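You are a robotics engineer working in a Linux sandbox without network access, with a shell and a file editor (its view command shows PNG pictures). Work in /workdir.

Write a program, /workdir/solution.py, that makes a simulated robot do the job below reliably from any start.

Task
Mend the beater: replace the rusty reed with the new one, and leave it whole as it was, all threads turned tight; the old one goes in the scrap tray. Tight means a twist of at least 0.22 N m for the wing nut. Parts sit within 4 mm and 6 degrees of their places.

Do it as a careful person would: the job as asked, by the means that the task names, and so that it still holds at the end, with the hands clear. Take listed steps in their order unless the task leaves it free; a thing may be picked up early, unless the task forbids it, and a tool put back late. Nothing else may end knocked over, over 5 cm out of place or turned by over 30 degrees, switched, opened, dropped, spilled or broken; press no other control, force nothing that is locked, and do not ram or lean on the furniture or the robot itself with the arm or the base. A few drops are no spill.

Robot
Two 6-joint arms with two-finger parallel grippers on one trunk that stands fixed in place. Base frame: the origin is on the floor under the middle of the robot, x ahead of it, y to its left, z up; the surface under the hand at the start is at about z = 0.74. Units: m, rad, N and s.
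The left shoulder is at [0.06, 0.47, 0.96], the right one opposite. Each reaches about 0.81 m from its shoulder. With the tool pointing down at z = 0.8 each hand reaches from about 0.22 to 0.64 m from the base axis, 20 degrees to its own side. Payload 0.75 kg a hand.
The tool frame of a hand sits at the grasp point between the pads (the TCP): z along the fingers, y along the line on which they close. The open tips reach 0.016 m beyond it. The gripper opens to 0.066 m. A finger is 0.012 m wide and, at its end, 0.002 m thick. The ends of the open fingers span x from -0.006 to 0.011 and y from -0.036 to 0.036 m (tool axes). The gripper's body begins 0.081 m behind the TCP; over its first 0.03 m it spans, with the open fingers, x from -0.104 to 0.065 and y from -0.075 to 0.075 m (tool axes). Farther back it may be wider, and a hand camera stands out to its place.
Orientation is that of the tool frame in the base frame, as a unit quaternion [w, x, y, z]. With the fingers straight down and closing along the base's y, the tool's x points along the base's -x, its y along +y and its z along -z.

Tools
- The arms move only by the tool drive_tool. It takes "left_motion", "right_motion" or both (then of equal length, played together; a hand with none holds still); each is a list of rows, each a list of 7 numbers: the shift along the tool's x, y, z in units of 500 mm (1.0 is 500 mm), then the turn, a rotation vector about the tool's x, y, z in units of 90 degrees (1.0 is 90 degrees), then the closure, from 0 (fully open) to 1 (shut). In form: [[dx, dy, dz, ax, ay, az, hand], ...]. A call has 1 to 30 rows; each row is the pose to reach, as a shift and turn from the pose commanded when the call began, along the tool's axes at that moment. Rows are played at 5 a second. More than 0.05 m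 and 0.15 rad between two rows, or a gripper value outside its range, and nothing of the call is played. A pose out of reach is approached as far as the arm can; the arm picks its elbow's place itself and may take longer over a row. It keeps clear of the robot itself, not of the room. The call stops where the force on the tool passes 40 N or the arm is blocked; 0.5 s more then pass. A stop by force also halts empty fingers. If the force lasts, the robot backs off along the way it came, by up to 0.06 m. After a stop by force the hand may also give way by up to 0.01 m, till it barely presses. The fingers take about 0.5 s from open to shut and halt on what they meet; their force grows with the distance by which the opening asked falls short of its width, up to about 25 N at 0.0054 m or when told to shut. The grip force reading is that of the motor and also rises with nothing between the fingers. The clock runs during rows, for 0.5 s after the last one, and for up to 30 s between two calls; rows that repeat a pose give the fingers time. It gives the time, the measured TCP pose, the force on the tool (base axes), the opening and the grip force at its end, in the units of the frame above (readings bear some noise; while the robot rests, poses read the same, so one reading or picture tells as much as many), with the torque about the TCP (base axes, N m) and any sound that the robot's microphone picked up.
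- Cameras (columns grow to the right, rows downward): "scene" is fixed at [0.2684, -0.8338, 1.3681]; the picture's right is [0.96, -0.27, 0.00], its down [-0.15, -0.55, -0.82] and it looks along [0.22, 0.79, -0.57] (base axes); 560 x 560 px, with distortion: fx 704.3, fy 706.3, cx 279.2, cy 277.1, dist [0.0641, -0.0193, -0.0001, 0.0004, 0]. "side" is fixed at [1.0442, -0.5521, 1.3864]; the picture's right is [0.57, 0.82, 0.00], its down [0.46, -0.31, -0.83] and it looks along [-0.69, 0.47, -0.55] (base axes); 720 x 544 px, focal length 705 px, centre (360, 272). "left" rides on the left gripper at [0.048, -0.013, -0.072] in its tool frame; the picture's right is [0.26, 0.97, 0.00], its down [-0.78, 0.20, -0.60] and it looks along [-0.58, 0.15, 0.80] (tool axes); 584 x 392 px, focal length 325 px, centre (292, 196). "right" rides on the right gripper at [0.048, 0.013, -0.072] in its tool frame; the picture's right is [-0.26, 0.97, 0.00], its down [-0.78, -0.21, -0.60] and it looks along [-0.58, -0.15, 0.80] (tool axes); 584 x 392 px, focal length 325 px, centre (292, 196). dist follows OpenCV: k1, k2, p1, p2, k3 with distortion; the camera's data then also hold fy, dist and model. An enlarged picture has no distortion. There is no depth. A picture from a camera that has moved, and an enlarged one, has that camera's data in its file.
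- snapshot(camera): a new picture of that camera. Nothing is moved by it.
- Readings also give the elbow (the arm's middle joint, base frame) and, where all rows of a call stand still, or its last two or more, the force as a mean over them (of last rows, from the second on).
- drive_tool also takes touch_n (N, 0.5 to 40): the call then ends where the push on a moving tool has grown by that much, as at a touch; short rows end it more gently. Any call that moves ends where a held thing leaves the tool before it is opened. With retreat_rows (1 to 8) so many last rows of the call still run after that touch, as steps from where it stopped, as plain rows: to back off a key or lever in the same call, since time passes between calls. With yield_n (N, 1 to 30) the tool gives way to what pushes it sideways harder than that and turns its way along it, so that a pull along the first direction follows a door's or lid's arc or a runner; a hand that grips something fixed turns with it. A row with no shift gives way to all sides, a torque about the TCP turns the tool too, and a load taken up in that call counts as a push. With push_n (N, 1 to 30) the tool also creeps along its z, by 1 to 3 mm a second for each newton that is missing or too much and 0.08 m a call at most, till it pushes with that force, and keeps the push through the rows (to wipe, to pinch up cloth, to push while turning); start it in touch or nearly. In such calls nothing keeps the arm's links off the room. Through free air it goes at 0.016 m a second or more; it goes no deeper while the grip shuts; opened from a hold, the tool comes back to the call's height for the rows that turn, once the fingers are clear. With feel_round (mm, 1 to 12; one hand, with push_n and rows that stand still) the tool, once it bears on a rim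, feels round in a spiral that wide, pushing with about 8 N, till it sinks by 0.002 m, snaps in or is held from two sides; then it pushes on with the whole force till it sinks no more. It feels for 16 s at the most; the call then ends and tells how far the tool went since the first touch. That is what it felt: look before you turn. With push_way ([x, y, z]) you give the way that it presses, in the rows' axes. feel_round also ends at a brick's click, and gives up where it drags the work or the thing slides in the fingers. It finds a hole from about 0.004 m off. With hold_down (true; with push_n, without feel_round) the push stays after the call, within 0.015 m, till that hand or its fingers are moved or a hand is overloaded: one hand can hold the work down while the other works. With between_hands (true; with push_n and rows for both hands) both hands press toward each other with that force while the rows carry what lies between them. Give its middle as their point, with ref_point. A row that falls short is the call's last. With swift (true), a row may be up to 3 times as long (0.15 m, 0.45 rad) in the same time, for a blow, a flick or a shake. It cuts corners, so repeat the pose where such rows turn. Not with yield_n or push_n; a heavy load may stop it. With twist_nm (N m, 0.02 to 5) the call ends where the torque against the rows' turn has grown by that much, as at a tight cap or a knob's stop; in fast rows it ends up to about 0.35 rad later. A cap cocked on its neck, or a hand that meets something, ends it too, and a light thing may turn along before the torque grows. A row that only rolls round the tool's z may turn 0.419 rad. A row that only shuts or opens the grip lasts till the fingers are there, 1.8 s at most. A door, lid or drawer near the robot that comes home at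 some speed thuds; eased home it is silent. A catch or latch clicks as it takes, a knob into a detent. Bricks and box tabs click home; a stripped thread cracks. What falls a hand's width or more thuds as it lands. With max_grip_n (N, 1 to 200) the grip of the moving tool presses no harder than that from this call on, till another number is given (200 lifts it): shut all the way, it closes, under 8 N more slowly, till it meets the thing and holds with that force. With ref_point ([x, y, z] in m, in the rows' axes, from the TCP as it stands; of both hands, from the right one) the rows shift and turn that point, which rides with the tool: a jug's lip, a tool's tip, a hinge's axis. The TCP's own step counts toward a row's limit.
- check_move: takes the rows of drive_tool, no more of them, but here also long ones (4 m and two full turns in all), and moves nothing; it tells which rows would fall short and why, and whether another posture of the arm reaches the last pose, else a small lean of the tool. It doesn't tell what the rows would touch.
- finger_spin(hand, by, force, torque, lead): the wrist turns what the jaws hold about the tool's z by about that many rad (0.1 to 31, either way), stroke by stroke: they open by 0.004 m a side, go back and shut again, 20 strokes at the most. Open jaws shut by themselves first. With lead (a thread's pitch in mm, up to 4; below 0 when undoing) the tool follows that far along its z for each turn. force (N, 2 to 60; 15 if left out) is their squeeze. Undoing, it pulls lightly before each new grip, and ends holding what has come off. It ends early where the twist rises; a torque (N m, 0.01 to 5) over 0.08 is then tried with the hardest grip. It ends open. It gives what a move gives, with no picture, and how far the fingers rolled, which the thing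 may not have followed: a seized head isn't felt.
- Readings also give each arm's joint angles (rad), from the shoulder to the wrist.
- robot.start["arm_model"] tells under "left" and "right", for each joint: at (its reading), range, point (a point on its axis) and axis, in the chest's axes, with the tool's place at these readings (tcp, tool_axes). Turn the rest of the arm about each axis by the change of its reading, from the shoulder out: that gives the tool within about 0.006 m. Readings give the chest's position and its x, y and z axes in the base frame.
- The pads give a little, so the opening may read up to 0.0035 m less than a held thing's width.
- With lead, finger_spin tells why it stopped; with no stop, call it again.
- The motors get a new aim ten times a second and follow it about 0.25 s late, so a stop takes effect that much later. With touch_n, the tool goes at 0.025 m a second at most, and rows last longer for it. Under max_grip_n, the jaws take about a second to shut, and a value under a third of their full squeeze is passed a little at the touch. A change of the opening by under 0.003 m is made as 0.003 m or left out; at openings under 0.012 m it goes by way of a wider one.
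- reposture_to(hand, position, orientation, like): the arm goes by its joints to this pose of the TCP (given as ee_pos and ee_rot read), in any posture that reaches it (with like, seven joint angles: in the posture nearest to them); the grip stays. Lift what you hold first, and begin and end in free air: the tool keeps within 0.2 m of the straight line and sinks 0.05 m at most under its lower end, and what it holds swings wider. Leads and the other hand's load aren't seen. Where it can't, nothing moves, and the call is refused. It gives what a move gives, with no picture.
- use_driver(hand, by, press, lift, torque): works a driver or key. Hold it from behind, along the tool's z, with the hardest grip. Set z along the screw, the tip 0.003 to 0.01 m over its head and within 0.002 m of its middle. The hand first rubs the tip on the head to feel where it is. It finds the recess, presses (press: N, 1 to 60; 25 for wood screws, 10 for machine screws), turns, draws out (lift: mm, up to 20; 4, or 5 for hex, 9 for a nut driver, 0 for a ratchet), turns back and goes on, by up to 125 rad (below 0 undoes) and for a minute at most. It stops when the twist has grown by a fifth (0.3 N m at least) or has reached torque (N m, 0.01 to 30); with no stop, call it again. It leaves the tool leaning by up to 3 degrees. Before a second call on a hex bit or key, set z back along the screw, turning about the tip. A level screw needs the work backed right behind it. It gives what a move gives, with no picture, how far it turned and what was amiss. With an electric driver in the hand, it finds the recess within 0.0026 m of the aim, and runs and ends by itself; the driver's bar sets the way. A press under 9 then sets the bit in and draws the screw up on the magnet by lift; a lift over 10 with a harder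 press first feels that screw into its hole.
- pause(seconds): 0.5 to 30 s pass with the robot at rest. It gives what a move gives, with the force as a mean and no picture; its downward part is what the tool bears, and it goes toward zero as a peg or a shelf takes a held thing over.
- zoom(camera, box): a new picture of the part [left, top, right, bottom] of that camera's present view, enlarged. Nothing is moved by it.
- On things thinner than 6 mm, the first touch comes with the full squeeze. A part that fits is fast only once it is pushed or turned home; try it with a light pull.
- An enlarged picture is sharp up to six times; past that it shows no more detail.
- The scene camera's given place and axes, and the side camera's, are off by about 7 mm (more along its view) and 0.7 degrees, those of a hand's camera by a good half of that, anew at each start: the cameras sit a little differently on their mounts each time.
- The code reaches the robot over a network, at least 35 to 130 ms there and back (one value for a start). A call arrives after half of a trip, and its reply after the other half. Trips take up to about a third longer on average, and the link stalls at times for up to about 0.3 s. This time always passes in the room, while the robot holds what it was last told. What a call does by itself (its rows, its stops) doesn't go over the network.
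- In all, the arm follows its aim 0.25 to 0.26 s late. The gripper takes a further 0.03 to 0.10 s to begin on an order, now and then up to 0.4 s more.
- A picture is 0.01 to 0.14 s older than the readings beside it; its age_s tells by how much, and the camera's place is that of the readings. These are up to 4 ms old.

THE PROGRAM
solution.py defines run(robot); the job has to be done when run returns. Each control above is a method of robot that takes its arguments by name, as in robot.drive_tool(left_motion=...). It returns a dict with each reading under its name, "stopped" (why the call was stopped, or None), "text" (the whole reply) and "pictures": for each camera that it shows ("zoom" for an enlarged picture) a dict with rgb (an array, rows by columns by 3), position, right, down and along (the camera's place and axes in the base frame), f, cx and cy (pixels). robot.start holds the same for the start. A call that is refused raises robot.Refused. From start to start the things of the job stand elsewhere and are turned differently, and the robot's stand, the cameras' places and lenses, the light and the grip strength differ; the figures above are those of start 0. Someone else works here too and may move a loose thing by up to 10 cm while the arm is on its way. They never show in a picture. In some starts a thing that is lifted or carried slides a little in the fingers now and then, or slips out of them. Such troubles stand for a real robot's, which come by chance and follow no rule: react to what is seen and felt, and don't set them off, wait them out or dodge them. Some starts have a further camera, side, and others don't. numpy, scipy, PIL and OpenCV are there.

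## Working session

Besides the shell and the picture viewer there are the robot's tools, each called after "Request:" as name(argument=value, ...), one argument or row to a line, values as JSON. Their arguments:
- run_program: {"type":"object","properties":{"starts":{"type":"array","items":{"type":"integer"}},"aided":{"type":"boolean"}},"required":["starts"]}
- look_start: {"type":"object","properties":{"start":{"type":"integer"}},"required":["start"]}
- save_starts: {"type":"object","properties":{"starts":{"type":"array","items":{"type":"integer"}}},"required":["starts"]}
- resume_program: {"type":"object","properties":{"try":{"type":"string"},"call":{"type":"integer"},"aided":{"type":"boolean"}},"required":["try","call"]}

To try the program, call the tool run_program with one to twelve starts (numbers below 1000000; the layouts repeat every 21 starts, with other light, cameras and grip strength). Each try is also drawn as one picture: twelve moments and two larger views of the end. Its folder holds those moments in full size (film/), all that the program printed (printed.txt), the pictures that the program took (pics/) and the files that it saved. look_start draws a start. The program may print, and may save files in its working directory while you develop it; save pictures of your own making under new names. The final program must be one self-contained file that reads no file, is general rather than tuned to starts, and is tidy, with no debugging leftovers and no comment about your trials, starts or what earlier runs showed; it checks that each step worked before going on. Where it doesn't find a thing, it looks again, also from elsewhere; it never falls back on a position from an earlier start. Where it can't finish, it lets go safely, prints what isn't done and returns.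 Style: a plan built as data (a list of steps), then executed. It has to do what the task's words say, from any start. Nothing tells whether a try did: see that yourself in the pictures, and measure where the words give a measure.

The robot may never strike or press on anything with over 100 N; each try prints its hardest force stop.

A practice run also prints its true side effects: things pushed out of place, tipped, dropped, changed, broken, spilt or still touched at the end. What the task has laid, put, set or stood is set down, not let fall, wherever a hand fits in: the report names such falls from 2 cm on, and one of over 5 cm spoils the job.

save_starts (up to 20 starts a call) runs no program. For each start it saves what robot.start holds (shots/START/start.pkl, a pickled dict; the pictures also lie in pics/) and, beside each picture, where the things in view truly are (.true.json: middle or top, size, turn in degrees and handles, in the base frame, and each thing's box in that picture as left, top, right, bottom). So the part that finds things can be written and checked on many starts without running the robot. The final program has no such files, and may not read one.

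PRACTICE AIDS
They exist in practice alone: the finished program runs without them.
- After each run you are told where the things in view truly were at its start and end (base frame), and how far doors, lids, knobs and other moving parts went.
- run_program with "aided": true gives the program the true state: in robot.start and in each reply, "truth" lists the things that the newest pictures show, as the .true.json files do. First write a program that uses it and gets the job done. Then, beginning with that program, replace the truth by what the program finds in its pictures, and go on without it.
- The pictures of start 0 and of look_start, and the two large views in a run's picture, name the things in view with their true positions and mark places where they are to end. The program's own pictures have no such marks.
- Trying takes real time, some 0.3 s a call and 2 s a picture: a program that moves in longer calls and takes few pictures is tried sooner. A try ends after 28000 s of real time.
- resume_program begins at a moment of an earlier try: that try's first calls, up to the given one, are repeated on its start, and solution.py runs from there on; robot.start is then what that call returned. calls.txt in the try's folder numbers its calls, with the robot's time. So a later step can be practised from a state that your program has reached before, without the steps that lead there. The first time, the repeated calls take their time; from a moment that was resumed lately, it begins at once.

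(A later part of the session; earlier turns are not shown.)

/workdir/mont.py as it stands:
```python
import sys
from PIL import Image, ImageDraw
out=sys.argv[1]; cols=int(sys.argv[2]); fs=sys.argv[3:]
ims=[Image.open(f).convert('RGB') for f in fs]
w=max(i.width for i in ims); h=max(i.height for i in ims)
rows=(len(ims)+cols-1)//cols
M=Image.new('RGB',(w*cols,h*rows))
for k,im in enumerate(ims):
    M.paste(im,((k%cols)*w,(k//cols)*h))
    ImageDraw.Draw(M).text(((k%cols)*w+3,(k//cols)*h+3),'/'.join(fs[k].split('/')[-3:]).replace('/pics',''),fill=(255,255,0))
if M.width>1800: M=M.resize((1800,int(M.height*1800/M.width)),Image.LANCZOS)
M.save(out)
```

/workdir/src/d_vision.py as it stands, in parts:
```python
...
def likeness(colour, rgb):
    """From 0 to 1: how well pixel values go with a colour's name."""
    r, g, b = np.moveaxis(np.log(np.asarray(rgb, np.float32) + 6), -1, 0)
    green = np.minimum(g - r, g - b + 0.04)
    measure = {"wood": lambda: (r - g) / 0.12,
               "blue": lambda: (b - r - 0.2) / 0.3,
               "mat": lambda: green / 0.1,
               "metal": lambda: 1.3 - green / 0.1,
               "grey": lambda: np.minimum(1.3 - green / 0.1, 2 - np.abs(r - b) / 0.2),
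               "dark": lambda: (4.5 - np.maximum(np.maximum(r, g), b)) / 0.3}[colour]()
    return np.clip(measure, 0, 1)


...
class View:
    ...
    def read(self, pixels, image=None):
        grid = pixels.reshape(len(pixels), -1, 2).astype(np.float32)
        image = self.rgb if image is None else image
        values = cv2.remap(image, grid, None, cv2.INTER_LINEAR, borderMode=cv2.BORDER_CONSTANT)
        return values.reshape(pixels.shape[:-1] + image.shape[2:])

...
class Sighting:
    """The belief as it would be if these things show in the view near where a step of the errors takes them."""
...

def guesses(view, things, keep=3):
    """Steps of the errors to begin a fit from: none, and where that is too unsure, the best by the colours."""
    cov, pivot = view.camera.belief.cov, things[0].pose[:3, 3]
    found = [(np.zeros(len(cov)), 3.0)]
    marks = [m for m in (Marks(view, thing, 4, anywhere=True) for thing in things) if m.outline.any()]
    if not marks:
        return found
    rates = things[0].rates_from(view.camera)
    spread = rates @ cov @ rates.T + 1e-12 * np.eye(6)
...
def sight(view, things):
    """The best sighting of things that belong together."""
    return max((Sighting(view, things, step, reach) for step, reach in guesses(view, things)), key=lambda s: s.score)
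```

```bash
cd /workdir && cat src/i_job.py src/z_run.py dev/go.py dev/harness.py dev/draw.py dev/mock.py dev/replay.py dev/env.py; cat /tmp/t8.py /tmp/t5.py
```

```text
# ---------------------------------------------------------------- the job

INF = np.inf
PITCH, THREAD_TURNS, TIGHT = 0.001, 6, 0.36
MOVED, SLID = doubts(22, yaw=7), doubts(3, 3, 4, 4)


class Job(Planner):
    """The steps. Each can be begun again after trouble, and goes on from what is then known."""

    def __init__(self, robot):
        super().__init__(robot)
        self.home, self.astray = None, set()

    # ---- looking

    def survey(self):
        """Find the beater, and learn from views of it how each arm and camera truly stand."""
        middle = flat(0.46, 0, TABLE_HEIGHT, 0)
        for arm in self.arms:
            arm.synchronise()
        if not self.search(self.lenses[self.scene], self.frame, middle, 0.4):
            self.find(self.frame, middle, 0.4)
        self.keep_out[1:] = [(NEIGHBOURS, pose(self.frame.pose[:3, 3]))]
        for arm in sorted(self.arms, key=lambda arm: -abs(arm.pose[1, 3])):
            self.rest(arm)
        for arm in self.arms:
            shown = 0
            for heading, slope, distance in ((-80, 35, 0.36), (-20, 40, 0.36), (-150, 25, 0.32), (90, 12, 0.32)):
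                points = corners([self.frame, self.cap])[np.r_[:32, -8:0]]
                if self.go_to_look(arm, points, heading * DEG * arm.sign, slope * DEG, distance):
                    view = self.view(arm.camera)
                    self.see(view, arm.fingers)
                    if self.see_again(view, self.frame, MOVED) or (shown and self.search(view, self.frame, self.frame.pose, 0.15)):
                        self.mat.add(view)
                        shown += 1
            self.rest(arm)
            if shown < 2:
                raise Trouble(f"the {arm.name} hand's camera does not show the beater")
        view = self.view(self.scene)
        if self.see(view, self.group(self.frame)):
            self.mat.add(view)

    def locate(self, thing, aside):
        """Find a thing that stands beside the beater, and have a hand's camera confirm it."""
        if not thing.found:
            self.find(thing, self.frame.pose @ flat(0, aside, 0, 90 * DEG), 0.3)
        arm = self.left if thing.pose[1, 3] > 0 else self.right
        points, shown = corners(self.group(thing)), 0
        for heading in (-90 * arm.sign, 0):
            if self.go_to_look(arm, points, heading * DEG, 30 * DEG, 0.32):
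                view = self.view(arm.camera)
                shown += self.see_again(view, thing, MOVED)
                self.mat.add(view)
        self.rest(arm)
        if not shown:
            self.mark_found(thing, False)
            raise Trouble(f"the {thing.name} is not where it seemed to be")

    def confirm(self, camera, thing, points=None):
        """Look at a thing that stands; it is trouble if it, or what bears it, has gone or been moved."""
        base = self.base_of(thing)
        was, view = base.pose, self.view(camera, points)
        if not self.see_again(view, base, MOVED):
            self.astray.add(base)
            raise Trouble(f"the {base.name} is not where it was")
        if thing not in self.group(base):
            self.see(view, [thing])
        if norm(gap(was, base.pose) * (1, 1, 1, 0.1, 0.1, 0.1)) > 0.012:
            raise Trouble(f"the {base.name} has been moved")
        return view

    def see_load(self, arm, view):
        return self.see_again(view, arm.load, SLID, FINGER_TIP)

    # ---- taking and leaving

    def reach_for(self, arm, thing, grasp):
        """Bring the open hand round a thing, looking on the way."""
        self.rest(self.other(arm))
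        self.travel(arm, arm.hoisted(thing.pose @ grasp, 0.08))
        arm.opening = self.handling(thing).opening
        self.confirm(arm.camera, thing)
        self.check(arm, arm.line(raised(thing.pose @ grasp, 0.024), speed=0.07))
        self.confirm(arm.camera, thing)
        self.check(arm, arm.line(thing.pose @ grasp, speed=0.03))
        self.confirm(arm.camera, thing)
        arm.settle(thing.pose @ grasp, [FINGER_TIP], 1.0, 1.5, 1.3, 6)

    def shut_on(self, arm, thing):
        """Grip a thing and take it over."""
        width = self.handling(thing).width
        arm.grip(max(width - 0.009, 0), 4)
        if not -0.004 < arm.width - width < 0.002:
            raise Trouble(f"the {arm.name} hand did not get hold of the {thing.name}")
        thing.hang_on(arm)
        thing.loosen(np.r_[0.3 * MM, 1 * MM, 0.3 * MM, 0.7 * DEG, 0.7 * DEG, 0.7 * DEG], FINGER_TIP)
        arm.load = thing

    def lift_out(self, arm, thing, grasp):
        """Take a thing out of its seat or off the mat, and see how it lies in the hand."""
        base = self.base_of(thing)
        self.reach_for(arm, thing, grasp)
        way = self.ways_out(thing, thing.pose)
        self.shut_on(arm, thing)
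        self.raise_load(arm, way, base)

    def raise_load(self, arm, way, base):
        self.check(arm, arm.line(*[place @ inv(way[0]) @ arm.pose for place in way[1:]], speed=0.03))
        view = self.view(arm.camera)
        if base is not arm.load:
            base.loosen(doubts(1, yaw=0.4))
            self.see(view, self.group(base))
        arm.load.loosen(doubts(0.7, 0.7, 1.5, 1.5), FINGER_TIP)
        self.see_load(arm, view)

    def let_go(self, arm, parent):
        """Open the hand; the thing then stands level on the table or in the frame."""
        thing, arm.load = arm.load, None
        arm.grip(self.handling(thing).opening, 3)
        thing.hang_on(parent)
        thing.loosen(doubts(1.5, 10, 5, 1.5))
        height = self.seat(thing)[2, 3] if parent is self.frame else 0
        thing.pin(flat(*thing.value[:2, 3], height, yaw_of(thing.value)), doubts(INF, 0, 0, INF))

    def withdraw(self, arm):
        self.check(arm, arm.line(raised(arm.pose, 0.025), arm.hoisted(arm.pose, 0.06), speed=0.06))

    def lay(self, arm, place):
        """Set the load down on the mat."""
        thing = arm.load
        self.travel(arm, raised(place, 0.03) @ inv(thing.value))
        self.see_load(arm, self.view(arm.camera))
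        self.check(arm, arm.line(raised(place, 0.006) @ inv(thing.value), speed=0.04))
        self.check(arm, arm.line(raised(place, -0.0015) @ inv(thing.value), speed=0.015, free=False))
        self.let_go(arm, self.table)
        self.withdraw(arm)
        self.confirm(arm.camera, thing)

    # ---- the beater as a whole

    def carry(self, place):
        """Lift the beater a little by its cap and set it down at a place."""
        choice = self.carry_choice(place)
        if choice is None:
            raise Trouble("there is no free way for the beater")
        _, arm, grasp, via = choice
        self.reach_for(arm, self.frame, grasp)
        self.mat.add_under(self.frame)
        self.home = self.frame.pose if self.home is None else self.home
        self.shut_on(arm, self.frame)
        unloaded, start, grasp = arm.offset.copy(), arm.pose, inv(self.frame.value)
        for _ in range(5):
            self.check(arm, arm.line(raised(start, FOR_FRAME.lift), speed=0.03))
            if gap(start, arm.pose)[2] > 0.75 * FOR_FRAME.lift:
                break
        self.check(arm, arm.line(*(raised(stop @ grasp, FOR_FRAME.lift) for stop in (via, place)), speed=0.05))
        self.check(arm, arm.line(place @ grasp, speed=0.02, free=False))
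        arm.offset = unloaded
        self.check(arm, arm.follow(np.linspace(arm.joints, arm.solve(place @ grasp), 1), free=False))
        self.let_go(arm, self.table)
        self.frame.loosen(doubts(3, yaw=1.5))
        self.withdraw(arm)
        self.confirm(arm.camera, self.frame)

    def fetch_beater(self):
        place = self.work_place()
        if place is not None:
            self.carry(place)

    def return_beater(self):
        if self.home is not None:
            self.carry(self.home)

    # ---- the nuts

    def grasp_for_turning(self, nut, way):
        """The arm for a nut on its stud, and the grasp from which its wrist can roll this way."""
        choice = self.choose(nut, self.ways_out(nut, nut.pose))
        if choice is None:
            raise Trouble(f"no arm reaches the {nut.name}")
        arm = choice[1]
        return arm, min((grasp for grasp, _ in FOR_NUT.grasps), key=lambda g: abs(way * arm.solve(nut.pose @ g)[5] + 0.5))

    def stroke(self, arm, nut, way, again=True, pace=0.4, **options):
        """Grip the nut, turn it by up to half a turn, and go back for the next; gives the angle and any stop."""
        start, angle = arm.joints[5], way * min(np.pi, 2.0 - way * arm.joints[5])
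        forth = [arm.aim] * 3 + arm.rolled(angle, pace)
        forth += forth[-1:]
        back = [forth[-1] - ROLL * way * np.pi * share for share in np.r_[0, np.linspace(0, 1, 9)]] * again
        stopped = arm.drive(forth + back, [FOR_NUT.width - 0.009] * len(forth) + [FOR_NUT.opening] * len(back), **options)
        angle = arm.joints[5] - start if stopped else angle
        nut.value = raised(nut.value, -angle / (2 * np.pi) * PITCH) @ turned(-Z * angle)
        return abs(angle), stopped

    def recentre(self, arm, nut):
        """Look at the nut between the open fingers and set the hand on it again."""
        self.frame.loosen(doubts(1, yaw=0.3))
        nut.loosen(doubts(0, 0.1, 0, 4))
        self.confirm(arm.camera, nut)
        grasp = min((grasp for grasp, _ in FOR_NUT.grasps), key=lambda g: norm(gap(arm.pose, nut.pose @ g)))
        arm.settle(nut.pose @ grasp, [FINGER_TIP], 1.2, 1.5, 2, 4)

    def unscrew(self, side):
        nut = self.nuts[side]
        if nut.parent is self.frame:
            arm, grasp = self.grasp_for_turning(nut, -1)
            self.reach_for(arm, nut, grasp)
            free_height = NUT_SEAT + (THREAD_TURNS + 0.2) * PITCH
            for count in itertools.count(1):
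                last = nut.value[2, 3] > free_height - 0.3 * PITCH
                self.check(arm, self.stroke(arm, nut, -1, not last)[1])
                if last:
                    break
                if count % 3 == 1:
                    self.recentre(arm, nut)
            way = self.ways_out(nut, nut.pose)
            self.shut_on(arm, nut)
            self.raise_load(arm, way, self.frame)
        if nut.parent in self.arms:
            cap_choice = self.spot(self.cap, list(self.nuts.values()))
            choice = self.spot(nut, reserved=[(FOR_CAP.space, cap_choice[3])] if cap_choice else [])
            if choice is None:
                raise Trouble(f"there is no free place for the {nut.name}")
            self.lay(choice[1], choice[3])

    # ---- the cap and the reeds

    def remove_cap(self):
        choice = self.spot(self.cap)
        if choice is None:
            raise Trouble("there is no free place for the cap")
        _, arm, grasp, place = choice
        if self.cap.parent is self.frame:
            self.lift_out(arm, self.cap, grasp)
        self.lay(arm, place)

    def scrap_reed(self):
        reed = self.old_reed
        for _ in range(2):
            choice = self.scrap_place()
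            if choice is None:
                raise Trouble("no arm can take the rusty reed to the tray")
            _, arm, grasp, place, path = choice
            if reed.parent is not arm:
                self.lift_out(arm, reed, grasp)
        self.travel(arm, raised(place, 0.04) @ inv(reed.value))
        was = self.tray.pose
        self.see_load(arm, self.confirm(arm.camera, self.tray))
        onto = self.tray.pose @ inv(was)
        self.check(arm, arm.line(raised(onto @ place, 0.008) @ inv(reed.value), speed=0.04))
        self.check(arm, arm.line(onto @ place @ inv(reed.value), speed=0.015, free=False))
        path = [onto @ stop @ inv(reed.value) for stop in path]
        arm.drive([arm.aim] * 6, np.linspace(0.018, FULL_OPENING, 6))
        arm.load = None
        reed.hang_on(self.tray)
        reed.found = False
        self.check(arm, arm.line(*path, speed=0.03, free=False))
        self.withdraw(arm)
        self.view(arm.camera)


PLAN = [("find the beater", Job.survey),
        ("find the new reed", lambda job: job.locate(job.block, -0.22)),
        ("find the scrap tray", lambda job: job.locate(job.tray, 0.27)),
        ("bring the beater within reach", Job.fetch_beater),
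        ("take off the right nut", lambda job: job.unscrew("right")),
        ("take off the left nut", lambda job: job.unscrew("left")),
        ("take off the cap", Job.remove_cap),
        ("lay the rusty reed in the tray", Job.scrap_reed)]
def tr(R,*names):
    return ' '.join(f'{n.split()[-1]}{p.round().astype(int).tolist()}{y:.0f}/{t}' for n in names for p,y,t in R.true(n))
def run(robot):
    R=Rec(robot,N0); first=0
    if STATE: job=restored(R); first=job.step
    else: job=Job(R)
    try:
        for i,(words,step) in enumerate(PLAN):
            if i<first or i>=LAST: continue
            job.step=i; open(f'state{i}_{R.n}.pkl','wb').write(dumps(job))
            print(f'[{i}] {words} call {R.n} t {job.link.reply["clock"]:.0f}',flush=True)
            step(job)
        job.step=i+1; open(f'state{i+1}_{R.n}.pkl','wb').write(dumps(job)); print('end',R.n,job.link.reply['clock'])
    except Exception: print(traceback.format_exc()[-900:]); open('stateX.pkl','wb').write(dumps(job))
    finally: R.save()


# ---- development only
import pickle, io, time, base64, zlib, traceback, os
np.set_printoptions(precision=2, suppress=True, linewidth=200)
class _P(pickle.Pickler):
    def persistent_id(s, o):
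        if isinstance(o, type) and globals().get(o.__name__) is o and o.__name__ in ('Part','Belief','Thing','Arm','Link','Bench','Job','View','Marks','Sighting','Mat','Trouble','Handling','Mover','Planner','Solids'): return o.__name__
        if isinstance(o, Rec): return '@robot'
        if isinstance(o, list):
            for n in ('FRAME','CAP','NUT','BLOCK','TRAY','PALM','FURNITURE','NEIGHBOURS'):
                if o is globals()[n]: return n
        if isinstance(o, np.ndarray) and o.ndim == 3 and o.size > 100000: return '@image'
def dumps(o):
    f = io.BytesIO(); _P(f).dump(o); return zlib.compress(f.getvalue())
def loads(b, robot=None):
    class U(pickle.Unpickler):
        def persistent_load(s, i): return robot if i == '@robot' else None if i == '@image' else globals()[i]
    return U(io.BytesIO(zlib.decompress(b))).load()
class Rec:
    def __init__(s, robot, n=0): s.robot, s.start, s.Refused, s.log, s.n, s.truth = robot, robot.start, robot.Refused, [], n, robot.start.get('truth', [])
    def __getattr__(s, name):
        def f(**k):
            t0 = time.time(); r = getattr(s.robot, name)(**k); s.n += 1; r['real'] = time.time() - t0
            s.truth = r.get('truth', s.truth)
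            s.log.append((s.n, name, k, {a: b for a, b in r.items() if a != 'pictures'}))
            if s.n % 20 == 0: s.save()
            if r.get('stopped'): print('   STOP', s.n, name, r['stopped'][:110])
            return r
        return f
    def save(s): pickle.dump(s.log, open('log.pkl', 'wb'))
    def true(s, name): return [(np.array(t['centre']) * 1e3, t['yaw'], t['tilt']) for t in s.truth if t['name'] == name]
def mm(p): return np.r_[p[:3, 3] * 1e3, np.degrees(turn_of(p))]
def err(a, b): return gap(a, b) * [1e3, 1e3, 1e3, 57.3, 57.3, 57.3]
_see, _view, _k = Bench.see, Bench.view, [0]
def _dev_view(s, camera, points=None):
    v = _view(s, camera, points); v.n = s.link.robot.n
    cv2.imwrite(f'v{v.n:04d}.png', v.rgb[:, :, ::-1].astype(np.uint8)); pickle.dump((camera.name, v.focal, v.centre), open(f'v{v.n:04d}.pkl', 'wb')); return v
_sight = sight
_last = [None]
def sight(view, things):
    _last[0] = _sight(view, things); return _last[0]
def _dev_see(s, view, things, *a, **k):
    _k[0] += 1; tag = f'see{getattr(view, "n", 0):04d}_{_k[0]:03d}'; t0 = time.process_time()
    open(tag + '.pkl', 'wb').write(dumps((s, view.camera, things)))
    rel = inv(view.camera.pose) @ things[0].pose; before = things[0].pose; sp = things[0].spread_from(view.camera)
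    _last[0] = None; ok = _see(s, view, things, *a, **k); g = _last[0]
    if g is None: open('sees.txt', 'a').write(f'{tag} {view.camera.name[:5]} {things[0].name} too few\n'); return ok
    st = s.belief.state(); s.belief.restore(g.state)
    d = err(view.camera.pose @ rel, things[0].pose)
    cv2.imwrite(tag + '.jpg', draw(view, g.marks)[:, :, ::-1], [1, 92]); s.belief.restore(st)
    open('sees.txt', 'a').write(f'{tag} {view.camera.name[:5]} {"+".join(t.name for t in things)} ok={ok} n={g.count} share={g.share:.2f} surprise={g.surprise:.1f} moved={d} prior={sp * [1e3, 1e3, 1e3, 57.3, 57.3, 57.3]} {time.process_time() - t0:.1f}s\n')
    return ok
Bench.see, Bench.view = _dev_see, _dev_view
def restored(R):
    b = loads(base64.b64decode(STATE), R); b.link.reply = R.start
    for a in b.arms: a.read(R.start)
    return b
def show(b,arm,tag,target=None,names=('wing nut','loom beater')):
    r=b.link.reply; R=b.link.robot
    print(tag,R.n,'t',r['clock'],'' if target is None else err(target,arm.pose),'w',arm.width,'F',r[arm.name+'_force'],'Tz',r[arm.name+'_torque'][2],*[f'{p.astype(int).tolist()}{y:.0f}/{t}' for n in names for p,y,t in R.true(n)])
def draw(view,marks,scale=1,im=None):
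    if im is None: im=cv2.resize(view.rgb.clip(0,255).astype(np.uint8),None,fx=scale,fy=scale,interpolation=cv2.INTER_CUBIC)
    for m in marks:
        here=m.lay()[0]; miss=m.misfit()[0]
        for p,e,w,o,pm in zip(here,miss,m.worth,m.outline,m.per_mm):
            c=(0,255,0) if (abs(e)<max(1.2,.5*pm) and w>0.15) else (255,0,255)
            if not o: c=(0,255,255) if c==(0,255,0) else (120,0,255)
            q=((p+0.5)*scale-0.5).round().astype(int)
            cv2.rectangle(im,tuple(int(a) for a in q),tuple(int(a) for a in q+(1 if scale>1 else 0)),c,-1)
    return im
def campose(p): return pose(p['position'],Rotation.from_matrix(np.c_[p['right'],p['down'],p['along']]).as_matrix())
def sheet(ims,cols,f,maxw=1800):
    w=max(i.shape[1] for i in ims);h=max(i.shape[0] for i in ims)
    M=np.zeros((h*((len(ims)+cols-1)//cols),w*cols,3),np.uint8)
    for k,i in enumerate(ims): M[k//cols*h:k//cols*h+i.shape[0],k%cols*w:k%cols*w+i.shape[1]]=i
    if M.shape[1]>maxw: M=cv2.resize(M,(maxw,int(M.shape[0]*maxw/M.shape[1])),interpolation=cv2.INTER_AREA)
    cv2.imwrite(f,M[:,:,::-1])
# kinematic stand-in for the robot, for checking the planning offline
exec(open('/workdir/dev/env.py').read())
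T=pickle.load(open('/workdir/dev/layouts.pkl','rb'))
class R: pass
def setup(i,cls):
    r=R(); r.start=pickle.load(open(f'/workdir/shots/{i}/start.pkl','rb')); b=cls(r)
    tr=lambda n:[t for t in T[i] if t['name']==n][0]
    for th,n,o in((b.frame,'loom beater',90),(b.block,'new reed',90),(b.tray,'scrap tray',0)):
        t=tr(n); th.place(flat(*t['centre'][:2],0,np.radians(t['yaw']+o)),doubts(1,0,0,1)); b.mark_found(th,True)
    x,y=b.frame.pose[:2,3]; c=b.mat.cells
    b.mat.bare[:]=(c[...,0]>max(x-.256+.015,.18))&(c[...,1]>y-.3+.015)&(c[...,0]<x+.11)&(c[...,1]<y+.41)
    b.keep_out=[(FURNITURE,b.table.pose),(NEIGHBOURS,pose(b.frame.pose[:3,3]))]
    return b
def desc(c):
    if c is None: return 'NONE'
    g=c[2]; return f'{c[0]:.2f} {c[1].name[0]} lean{np.degrees(np.arcsin(-g[2,0]*-1)):.0f} off{at(g,FINGER_TIP)[1]*1e3:.0f}'
exec(open('/workdir/dev/env.py').read())
import os
class R: pass
def start_of(run):
    n=int(run.split('start')[1]); r=R(); r.start=pickle.load(open(f'/workdir/shots/{n}/start.pkl','rb')); return r
def pictures(run):
    """(call, reply, picture) along a logged run"""
    L=pickle.load(open(run+'/log.pkl','rb')); fs=[f for f in sorted(glob.glob(run+'/pics/*.png')) if '/000_' not in f]; k=0
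    for n,name,a,r in L:
        p=None
        if name in('snapshot','zoom') and k<len(fs): p=load(fs[k]); p['camera']=a['camera']; k+=1
        yield n,r,p
import glob,sys
sys.path.insert(0,'/workdir/dev')
from pic import load
import pickle,json,time
for f in sorted(glob.glob('/workdir/src/*.py')): exec(compile(open(f).read(),f,'exec'))
exec(open('/workdir/dev/draw.py').read())
np.set_printoptions(precision=2,suppress=True,linewidth=200)
exec(open('/workdir/dev/replay.py').read())
T=pickle.load(open('dev/layouts.pkl','rb')); ims=[]
for s in (1,6,10,19):
    run=f'runs/008_start{s}'; b=Bench(start_of(run)); t0=time.time()
    tr=np.array([t for t in T[s] if t['name']=='loom beater'][0]['centre'])
    print(s,b.search(b.lenses[b.scene],b.frame,flat(.46,0,.74,0),.4),(b.frame.pose[:3,3]-tr)[:2]*1e3,round(time.time()-t0,1)); k=0
    for n,r,p in pictures(run):
        if 'left_ee_pos' in r:
            for a in b.arms: a.read(r)
        if p is not None and k<8 and p['camera']!='scene':
            a=b.left if p['camera']=='left' else b.right; v=View(p,a.camera); k+=1; t0=time.time()
            f=sight(v,a.fingers); b.see(v,a.fingers); g=sight(v,b.group(b.frame)); ok=b.see_again(v,b.frame,MOVED)
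            print(f'   {n} {a.name} fingers {f.share:.2f}/{f.surprise:.0f} frame {g.count} {g.share:.2f}/{g.surprise:.0f}',ok,(b.frame.pose[:3,3]-tr)[:2]*1e3,round(time.time()-t0,1))
# whole plan on an ideal kinematic robot, vision replaced
exec(open('/workdir/dev/mock.py').read())
class Fake(Job):
    def view(s,c,points=None): s.pics+=1; return s.lenses[c]
    def see(s,*a,**k): return True
    def see_again(s,*a,**k): return True
    def search(s,*a,**k): return True
def fake(i):
    b=setup(i,Fake); b.pics=0; b.rows=0; b.calls=0; b.mat.add=lambda v:None
    def call(tool,**k): return {'stopped':None}
    b.link.call=call
    for a in b.arms:
        def drive(aims,openings=None,a=a,**o):
            op=np.broadcast_to(a.opening if openings is None else openings,len(aims)); b.rows+=len(aims); b.calls+=1
            a.aim=aims[-1]; a.opening=float(op[-1]); a.joints=a.aim+DROOP-DRAG*a.way; a.cached=None
            a.width=max(a.opening,0.011) if a.opening<.01 else a.opening+.008 if abs(a.opening-.025)<1e-4 or abs(a.opening-.031)<1e-4 else a.opening
            for s,t in zip((-1,1),a.fingers): t.value=pose(Y*s*a.width/2)
        a.drive=drive
    return b
for i in [int(a) for a in sys.argv[1:]] or range(21):
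    b=fake(i); out=[]; t0=time.time()
    try:
        for w,step in PLAN: step(b); out.append(round(b.rows*.2+b.calls*.6))
    except Trouble as e: out+=[w,str(e)]
    print(i,out,'pics',b.pics,'nuts',[(n.pose[:2,3]*1e3).round().tolist() for n in b.nuts.values()],f'{time.time()-t0:.0f}s',flush=True)
```

```bash
cd /workdir && ls runs/ && ls runs/008_start10 | head -50 && cat runs/008_start*/sees.txt | cut -c1-130 | head -80
```

```text
003_start0
004_start18
005_start18
005_start6
006_start18
007_start18
008_start1
008_start10
008_start19
008_start6
calls.txt
film
film.png
log.pkl
pics
printed.txt
see0006_001.jpg
see0006_001.pkl
see0006_002.jpg
see0006_002.pkl
see0008_003.jpg
see0008_003.pkl
see0008_004.jpg
see0008_004.pkl
see0010_005.jpg
see0010_005.pkl
see0010_006.jpg
see0010_006.pkl
see0013_007.jpg
see0013_007.pkl
see0013_008.jpg
see0013_008.pkl
see0017_009.jpg
see0017_009.pkl
see0017_010.jpg
see0017_010.pkl
see0019_011.jpg
see0019_011.pkl
see0019_012.jpg
see0019_012.pkl
see0022_013.jpg
see0022_013.pkl
see0022_014.jpg
see0022_014.pkl
see0025_015.jpg
see0025_015.pkl
see0025_016.jpg
see0025_016.pkl
sees.txt
solution.py
state0_0.pkl
stateX.pkl
v0006.png
v0008.png
v0010.png
v0013.png
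v0017.png
v0019.png
v0022.png
v0025.png
see0006_001 left  finger+finger ok=True n=133 share=0.99 surprise=4.0 moved=[-3.69 -1.11 -1.95 -0.03 -0.03 -0.14] prior=[2.23 2.21
see0006_002 left  beater+cap ok=True n=206 share=0.70 surprise=3.2 moved=[ 9.1   9.14 -7.32  2.13 -1.04 -2.08] prior=[15.1  13.   
see0008_003 left  finger+finger ok=True n=133 share=0.99 surprise=0.2 moved=[-0.01  0.03  0.04 -0.06 -0.01 -0.03] prior=[0.09 0.2 
see0008_004 left  beater+cap ok=True n=245 share=0.96 surprise=9.7 moved=[-1.05  0.73 -0.65 -0.15 -0.15  0.32] prior=[1.67 1.65 2.
see0010_005 left  finger+finger ok=True n=133 share=1.00 surprise=0.2 moved=[ 0.01  0.    0.01  0.04 -0.02  0.  ] prior=[0.07 0.07
see0010_006 left  beater+cap ok=True n=110 share=1.00 surprise=2.8 moved=[ 0.89  0.23  1.1   0.02 -0.32  0.05] prior=[1.86 1.69 1.
see0012_007 left  finger+finger ok=True n=134 share=0.99 surprise=0.0 moved=[-0.    0.    0.01 -0.01 -0.   -0.01] prior=[0.05 0.11
see0012_008 left  beater+cap ok=True n=318 share=0.97 surprise=5.3 moved=[ 0.16 -0.53  1.18 -0.27  0.    0.15] prior=[1.37 1.18 1.
see0015_009 right finger+finger ok=True n=133 share=1.00 surprise=10.2 moved=[ 4.32 -5.52  0.51 -0.2  -0.08 -0.04] prior=[2.22 2.2
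see0015_010 right beater+cap ok=True n=223 share=0.86 surprise=20.1 moved=[18.26 -1.97 -3.54 -3.55 -2.83  4.66] prior=[12.44 12.67
see0017_011 right finger+finger ok=True n=133 share=0.99 surprise=0.2 moved=[ 0.03  0.03 -0.07 -0.01 -0.02  0.  ] prior=[0.11 0.12
see0017_012 right beater+cap ok=True n=196 share=0.93 surprise=5.9 moved=[-1.27  1.07 -0.91 -0.47  0.25 -0.16] prior=[1.84 1.99 1.
see0019_013 right finger+finger ok=True n=133 share=1.00 surprise=0.1 moved=[ 0.01 -0.   -0.04 -0.01  0.01 -0.01] prior=[0.07 0.07
see0019_014 right beater+cap ok=True n=109 share=0.95 surprise=1.8 moved=[-0.63 -0.44  0.3  -0.08 -0.01 -0.02] prior=[1.38 1.38 1.
see0022_015 right finger+finger ok=True n=133 share=0.97 surprise=0.0 moved=[ 0.   -0.   -0.01  0.01  0.   -0.  ] prior=[0.06 0.06
see0022_016 right beater+cap ok=True n=241 share=0.95 surprise=3.4 moved=[ 0.46 -0.82  1.6  -0.03 -0.09 -0.09] prior=[1.55 1.49 1.
see0024_017 scene beater+cap ok=True n=116 share=0.72 surprise=0.2 moved=[-0.12 -0.34  0.3  -0.01 -0.06 -0.02] prior=[0.78 1.39 1.
see0027_018 right new reed+reed block ok=True n=185 share=0.68 surprise=6.5 moved=[-0.84 -0.47  0.38 -0.23 -0.08  0.41] prior=[1.6
see0030_019 right new reed+reed block ok=True n=159 share=0.63 surprise=5.8 moved=[-0.67  1.68  0.01  0.41  0.12  0.  ] prior=[1.3
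see0034_020 left  scrap tray ok=False n=122 share=0.45 surprise=5.8 moved=[ 20.26 -49.07   1.03  -0.14  -0.04  -0.09] prior=[22.04
see0036_021 left  scrap tray ok=False n=123 share=0.31 surprise=7.8 moved=[54.95 28.02  0.13  0.   -0.06  0.25] prior=[22.07 22.29
see0006_001 left  finger+finger ok=True n=137 share=1.00 surprise=3.0 moved=[-1.25  2.93  1.02  0.13 -0.16 -0.06] prior=[2.23 2.22
see0006_002 left  beater+cap ok=True n=165 share=0.73 surprise=7.3 moved=[-6.86  8.92 13.65 -2.46  1.11  3.87] prior=[16.49 16.47 
see0008_003 left  finger+finger ok=True n=137 share=1.00 surprise=0.1 moved=[-0.   -0.02 -0.03  0.   -0.06  0.03] prior=[0.09 0.17
see0008_004 left  beater+cap ok=True n=273 share=0.74 surprise=10.7 moved=[  2.14 -53.17   3.65  -0.57  -0.63  -1.07] prior=[22.04
see0010_005 left  finger+finger ok=True n=137 share=1.00 surprise=0.1 moved=[ 0.02  0.   -0.03  0.01  0.04  0.01] prior=[0.08 0.06
see0010_006 left  beater+cap ok=True n=115 share=0.71 surprise=0.6 moved=[ 4.75 12.6  -0.36  0.08 -0.14  0.1 ] prior=[22.13 22.07 
see0013_007 left  finger+finger ok=True n=137 share=0.99 surprise=0.0 moved=[ 0.    0.01 -0.01 -0.02  0.01  0.  ] prior=[0.05 0.06
see0013_008 left  beater+cap ok=True n=262 share=0.75 surprise=43.5 moved=[-10.08  -9.32   0.83  -1.44   0.2   -1.47] prior=[1.9  
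see0017_009 right finger+finger ok=True n=134 share=0.98 surprise=1.9 moved=[ 1.98  0.84 -1.43  0.16  0.02 -0.08] prior=[2.22 2.24
see0017_010 right beater+cap ok=True n=205 share=0.70 surprise=16.0 moved=[ 22.02 -13.95 -33.76  -4.9    1.18   5.69] prior=[25.49
see0019_011 right finger+finger ok=True n=134 share=0.99 surprise=0.4 moved=[-0.01 -0.02  0.    0.1   0.03 -0.  ] prior=[0.11 0.15
see0019_012 right beater+cap ok=False n=257 share=0.31 surprise=18.3 moved=[-5.27  3.17  0.29 -0.5  -1.05  0.03] prior=[1.73 2.84 
see0022_013 right finger+finger ok=True n=134 share=0.96 surprise=0.2 moved=[ 0.    0.   -0.01 -0.07  0.01 -0.  ] prior=[0.1  0.08
see0022_014 right beater+cap ok=False n=182 share=0.47 surprise=3.0 moved=[-25.5  -20.45   1.59   0.17   0.51  -0.23] prior=[22.14
see0025_015 right finger+finger ok=True n=134 share=0.99 surprise=0.2 moved=[ 0.    0.01 -0.02  0.    0.07  0.  ] prior=[0.07 0.08
see0025_016 right beater+cap ok=False n=218 share=0.48 surprise=2.0 moved=[-10.55  -4.46   2.88  -0.09  -0.59  -0.4 ] prior=[22.13
see0006_001 left  finger+finger ok=False n=138 share=0.44 surprise=3.5 moved=[-3.74  1.37  0.77  0.1   0.06  0.01] prior=[2.22 2.2
see0006_002 left  beater+cap ok=True n=226 share=0.57 surprise=7.5 moved=[ 3.31 34.96 -3.04  2.28 -0.24 -1.62] prior=[15.69 14.9  
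see0008_003 left  finger+finger ok=False n=137 share=0.45 surprise=5.1 moved=[-1.86  4.15  1.56  0.03 -0.03 -0.01] prior=[2.19 2.1
see0008_004 left  beater+cap ok=True n=308 share=0.73 surprise=5.2 moved=[ -6.71 -43.25  -0.79   0.35  -0.31   1.61] prior=[22.29 
see0010_005 left  finger+finger ok=True n=135 share=0.52 surprise=10.8 moved=[ 6.93 -1.31  1.02  0.02 -0.06 -0.08] prior=[2.16 2.0
see0010_006 left  beater+cap ok=True n=97 share=0.70 surprise=5.8 moved=[-1.63 -1.11  1.22 -0.02 -0.1  -0.04] prior=[2.15 2.17 1.3
see0013_007 left  finger+finger ok=True n=135 share=0.56 surprise=0.1 moved=[-0.03 -0.02  0.22  0.01  0.01 -0.02] prior=[0.17 0.24
see0013_008 left  beater+cap ok=True n=271 share=0.82 surprise=4.0 moved=[ 2.03 41.67  0.77 -0.03 -0.11  0.38] prior=[22.07 22.08 
see0016_009 right finger+finger ok=True n=137 share=1.00 surprise=1.9 moved=[-0.72 -2.3  -0.15 -0.18 -0.09  0.07] prior=[2.22 2.23
see0016_010 right beater+cap ok=True n=194 share=0.87 surprise=7.0 moved=[-19.5  -16.09  -7.78  -0.88   2.53  -1.74] prior=[25.67 
see0018_011 right finger+finger ok=True n=137 share=0.98 surprise=0.3 moved=[ 0.03  0.01 -0.02  0.04 -0.03  0.03] prior=[0.11 0.12
see0018_012 right beater+cap ok=True n=217 share=0.56 surprise=5.1 moved=[ 4.42 -1.87  2.15  0.51 -1.04 -0.16] prior=[2.01 2.68 1.
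see0020_013 right finger+finger ok=True n=136 share=1.00 surprise=0.1 moved=[ 0.   -0.   -0.02 -0.03 -0.01  0.01] prior=[0.07 0.07
see0020_014 right beater+cap ok=True n=102 share=0.50 surprise=8.7 moved=[-1.62  3.54  0.67  0.63  0.45  0.06] prior=[1.42 1.46 1.
see0023_015 right finger+finger ok=True n=136 share=0.99 surprise=0.1 moved=[ 0.01  0.   -0.01 -0.01  0.01  0.  ] prior=[0.05 0.06
see0023_016 right beater+cap ok=True n=231 share=0.67 surprise=12.5 moved=[-1.31  0.82 -0.7   0.31  0.81 -0.  ] prior=[22.05 22.05
see0025_017 scene beater+cap ok=True n=185 share=0.82 surprise=34.8 moved=[-6.04 30.36 -1.79  0.37 -0.07  3.67] prior=[6.06 5.83 1
see0028_018 right new reed+reed block ok=True n=176 share=0.70 surprise=17.6 moved=[ 0.22  4.3   0.69  0.64  0.4  -0.54] prior=[1.
see0031_019 right new reed+reed block ok=True n=141 share=0.63 surprise=11.3 moved=[ 4.75 -2.65  1.44 -0.37 -0.64  0.02] prior=[1.
see0035_020 left  scrap tray ok=True n=113 share=0.80 surprise=1.1 moved=[-15.59  -8.1   -1.45   0.1    0.19   1.71] prior=[22.2  
see0037_021 left  scrap tray ok=True n=108 share=0.97 surprise=4.9 moved=[14.33  5.66  2.67 -0.   -0.44  0.4 ] prior=[22.09 22.08 
see0040_022 right beater+cap ok=False n=204 share=0.45 surprise=2.6 moved=[-8.26  1.89 -0.07  0.01  0.31  1.61] prior=[22.05 22.04
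see0006_001 left  finger+finger ok=True n=138 share=1.00 surprise=3.9 moved=[-2.28  1.62 -0.03  0.3  -0.05 -0.25] prior=[2.22 2.23
see0006_002 left  beater+cap ok=True n=190 share=0.94 surprise=3.1 moved=[ 0.97  7.58 -0.36  1.59 -1.18 -4.79] prior=[15.07 13.85 
see0008_003 left  finger+finger ok=True n=138 share=1.00 surprise=0.3 moved=[ 0.01  0.03 -0.03 -0.04 -0.03 -0.04] prior=[0.08 0.17
see0008_004 left  beater+cap ok=True n=205 share=0.96 surprise=4.7 moved=[-0.24 -0.7   0.38 -0.21  0.44 -0.22] prior=[1.98 1.98 1.
see0011_005 left  finger+finger ok=True n=138 share=0.93 surprise=0.0 moved=[ 0.   -0.   -0.01  0.    0.01 -0.01] prior=[0.06 0.1 
see0011_006 left  beater+cap ok=True n=141 share=0.92 surprise=0.8 moved=[ 0.99 -0.37  0.98 -0.04 -0.21  0.01] prior=[1.56 1.54 1.
see0014_007 left  finger+finger ok=True n=138 share=1.00 surprise=0.0 moved=[ 0.    0.   -0.   -0.01  0.01 -0.01] prior=[0.08 0.04
see0014_008 left  beater+cap ok=True n=219 share=0.94 surprise=0.6 moved=[ 0.3   0.27 -0.23  0.03 -0.   -0.02] prior=[1.29 1.37 1.
see0017_009 right finger+finger ok=True n=134 share=1.00 surprise=1.6 moved=[ 2.2  -0.01  0.33 -0.15 -0.05  0.13] prior=[2.22 2.23
see0017_010 right beater+cap ok=True n=215 share=0.90 surprise=2.3 moved=[ 9.02 -3.41 -1.86 -0.81 -1.48 -0.17] prior=[13.99 11.49 
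see0019_011 right finger+finger ok=True n=134 share=0.99 surprise=0.3 moved=[ 0.03  0.    0.03  0.01 -0.03  0.02] prior=[0.11 0.12
see0019_012 right beater+cap ok=True n=214 share=0.95 surprise=5.1 moved=[ 0.67  2.21  0.82 -0.02  0.11 -0.14] prior=[1.8  1.82 1.
see0021_013 right finger+finger ok=True n=134 share=0.99 surprise=0.1 moved=[ 0.    0.   -0.01 -0.01  0.01  0.  ] prior=[0.06 0.07
see0021_014 right beater+cap ok=True n=108 share=0.94 surprise=0.8 moved=[-0.26  0.46  0.59  0.09 -0.03 -0.01] prior=[1.41 1.35 1.
see0024_015 right finger+finger ok=True n=134 share=0.99 surprise=0.0 moved=[-0.01  0.01  0.   -0.    0.    0.01] prior=[0.05 0.05
see0024_016 right beater+cap ok=True n=324 share=0.87 surprise=3.4 moved=[ 0.12  0.32  1.47  0.1   0.03 -0.14] prior=[1.49 1.43 1.
see0026_017 scene beater+cap ok=True n=179 share=0.95 surprise=0.9 moved=[-0.37 -0.24 -0.25 -0.06  0.11  0.03] prior=[0.81 0.7  0.
see0029_018 right new reed+reed block ok=True n=174 share=0.66 surprise=13.2 moved=[ 0.16 -2.38  1.55 -0.47 -0.28  0.87] prior=[1.
see0031_019 right new reed+reed block ok=True n=169 share=0.65 surprise=0.8 moved=[ 0.28  0.19 -0.04 -0.02  0.01  0.07] prior=[1.0
see0035_020 left  scrap tray ok=True n=115 share=0.68 surprise=3.2 moved=[-1.59 -0.04 -1.94  0.08  0.22 -0.2 ] prior=[1.9  1.65 1.
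see0037_021 left  scrap tray ok=True n=104 share=0.62 surprise=1.8 moved=[-0.72 -1.06 -1.35  0.01  0.21  1.36] prior=[22.04 22.04 
```

```bash
cd /workdir && python mont.py /tmp/m.png 3 $(ls runs/008_start10/v0*.png | head -3) $(ls runs/008_start19/v0*.png | head -3) $(ls runs/008_start6/v0*.png | head -6)
```

```text
(no output)
```

View /tmp/m.png

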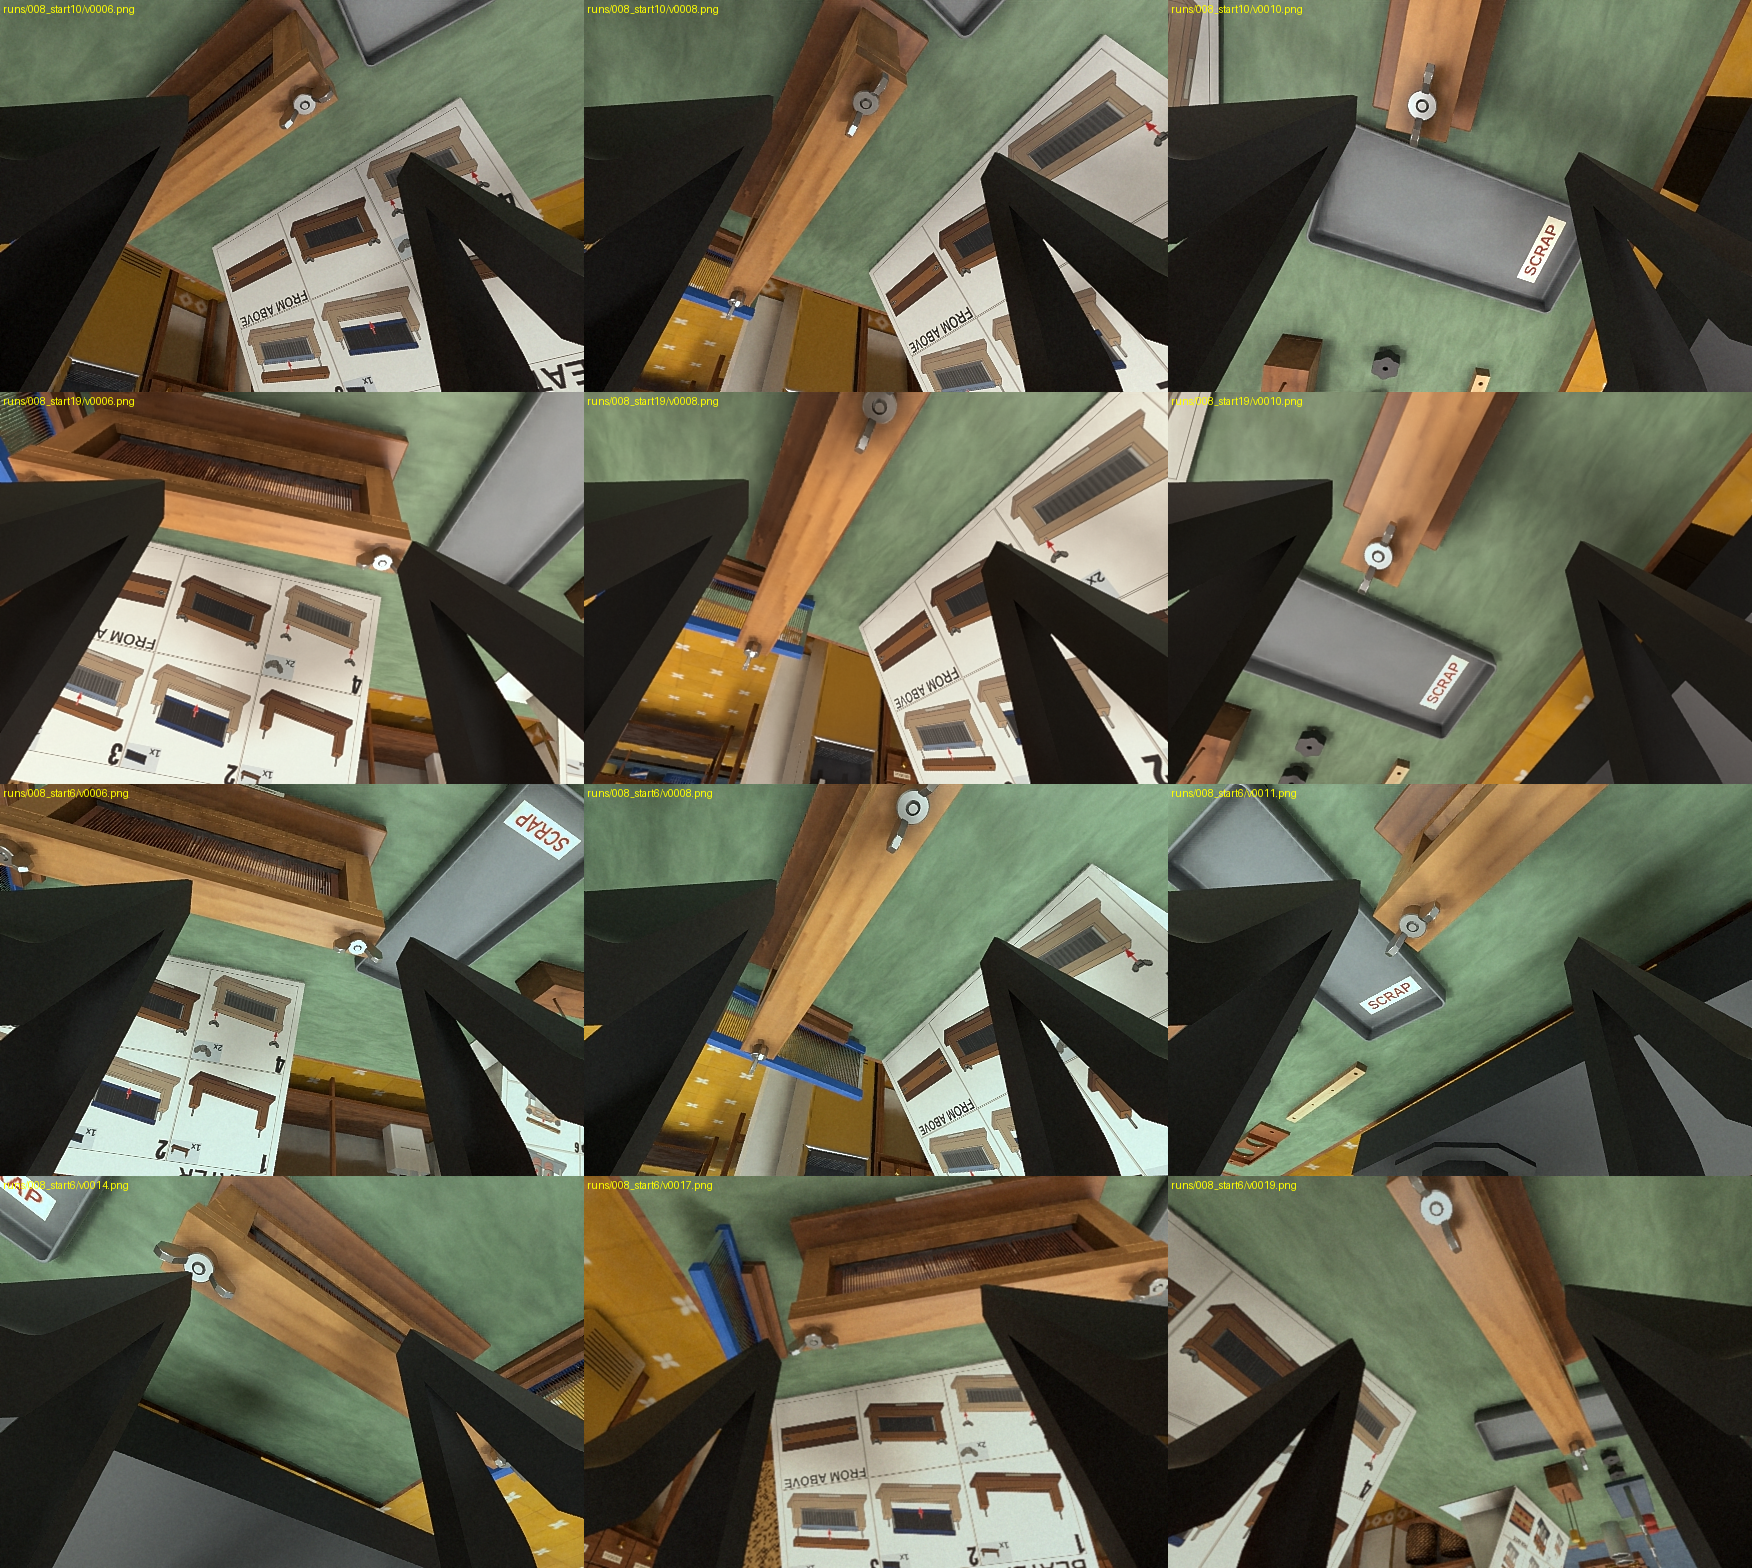

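```bash
cd /workdir && python - <<'E'
import re
p='src/d_vision.py'; s=open(p).read()
s=s.replace('''"wood": lambda: (r - g) / 0.12,''','''"wood": lambda: np.minimum((r - g) / 0.12, (r - 3.6) / 0.3),''')
s=s.replace('def guesses(view, things, keep=3):','def guesses(view, things, keep=6):')
s=s.replace('''    return max((Sighting(view, things, step, reach) for step, reach in guesses(view, things)), key=lambda s: s.score)''',
'''    return max((Sighting(view, things, step, reach) for step, reach in guesses(view, things)), key=lambda s: s.score)''')
open(p,'w').write(s)
E
time python /tmp/t8.py
```

```text
1 True [-4.36 -4.32] 11.3
   6 left fingers 1.00/3 frame 151 0.93/2 True [-5.35 -2.69] 2.1
   8 left fingers 1.00/0 frame 168 0.94/4 True [-3.29 -4.62] 1.4
   10 left fingers 1.00/0 frame 92 0.97/1 True [-3.12 -4.8 ] 1.3
   12 left fingers 0.99/0 frame 186 0.98/1 True [-2.98 -4.54] 0.5
   15 right fingers 1.00/7 frame 173 0.87/14 True [-0.44 -0.83] 2.2
   17 right fingers 0.99/0 frame 144 0.94/6 True [-2.59 -1.49] 1.4
   19 right fingers 1.00/0 frame 90 0.81/5 True [-2.59 -1.29] 0.5
   22 right fingers 0.98/0 frame 166 0.67/19 True [-3.15  5.39] 1.6
6 True [ 0.7  -2.66] 0.7
   6 left fingers 1.00/3 frame 146 0.92/3 True [-0.75  1.05] 2.3
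   8 left fingers 1.00/0 frame 155 0.98/2 True [0.78 1.64] 1.5
   11 left fingers 0.92/0 frame 97 0.94/3 True [0.53 1.52] 1.4
   14 left fingers 1.00/0 frame 146 0.94/1 True [1.6  1.51] 0.6
   17 right fingers 0.99/1 frame 166 0.89/3 True [-0.08  0.6 ] 2.3
   19 right fingers 0.98/0 frame 157 0.91/3 True [1.85 1.02] 1.5
   21 right fingers 0.99/0 frame 88 0.93/1 True [1.58 1.17] 0.6
   24 right fingers 0.99/0 frame 241 0.92/3 True [1.6  1.62] 1.6
10 True [7.86 6.9 ] 0.7
   6 left fingers 1.00/1 frame 126 0.61/12 True [  0.5  -10.87] 2.2
   8 left fingers 1.00/0 frame 181 0.58/6 True [ 3.68 -8.49] 0.9
   10 left fingers 1.00/0 frame 81 0.77/2 True [ 4.24 -2.33] 1.3
   13 left fingers 0.99/0 frame 243 0.87/34 True [-6.06 -0.54] 1.5
   17 right fingers 0.98/1 frame 152 0.92/17 True [-0.86  4.08] 2.2
   19 right fingers 0.99/0 frame 139 0.94/1 True [-0.39  4.44] 1.4
   22 right fingers 0.94/0 frame 120 0.90/14 True [1.43 4.72] 1.5
   25 right fingers 0.99/0 frame 164 0.88/1 True [1.98 4.89] 0.6
19 True [  7.7  -11.91] 0.7
   6 left fingers 1.00/7 frame 177 0.93/15 True [-0.3  -8.14] 2.3
   8 left fingers 0.99/0 frame 210 0.88/5 True [ 2.98 -7.59] 1.5
   10 left fingers 0.97/0 frame 120 1.00/3 True [ 3.82 -7.51] 0.6
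   13 left fingers 0.98/0 frame 201 0.94/4 True [ 3.04 -8.25] 1.7
   16 right fingers 1.00/2 frame 144 0.92/10 True [ 5.91 -5.9 ] 2.5
   18 right fingers 0.97/0 frame 151 0.85/6 True [ 8.69 -4.13] 1.6
   20 right fingers 1.00/0 frame 89 0.93/1 True [ 8.67 -4.12] 1.5
   23 right fingers 0.97/0 frame 154 0.92/1 True [ 8.7  -4.06] 0.7
real	1m0.952s
user	1m58.688s
sys	0m0.244s
```

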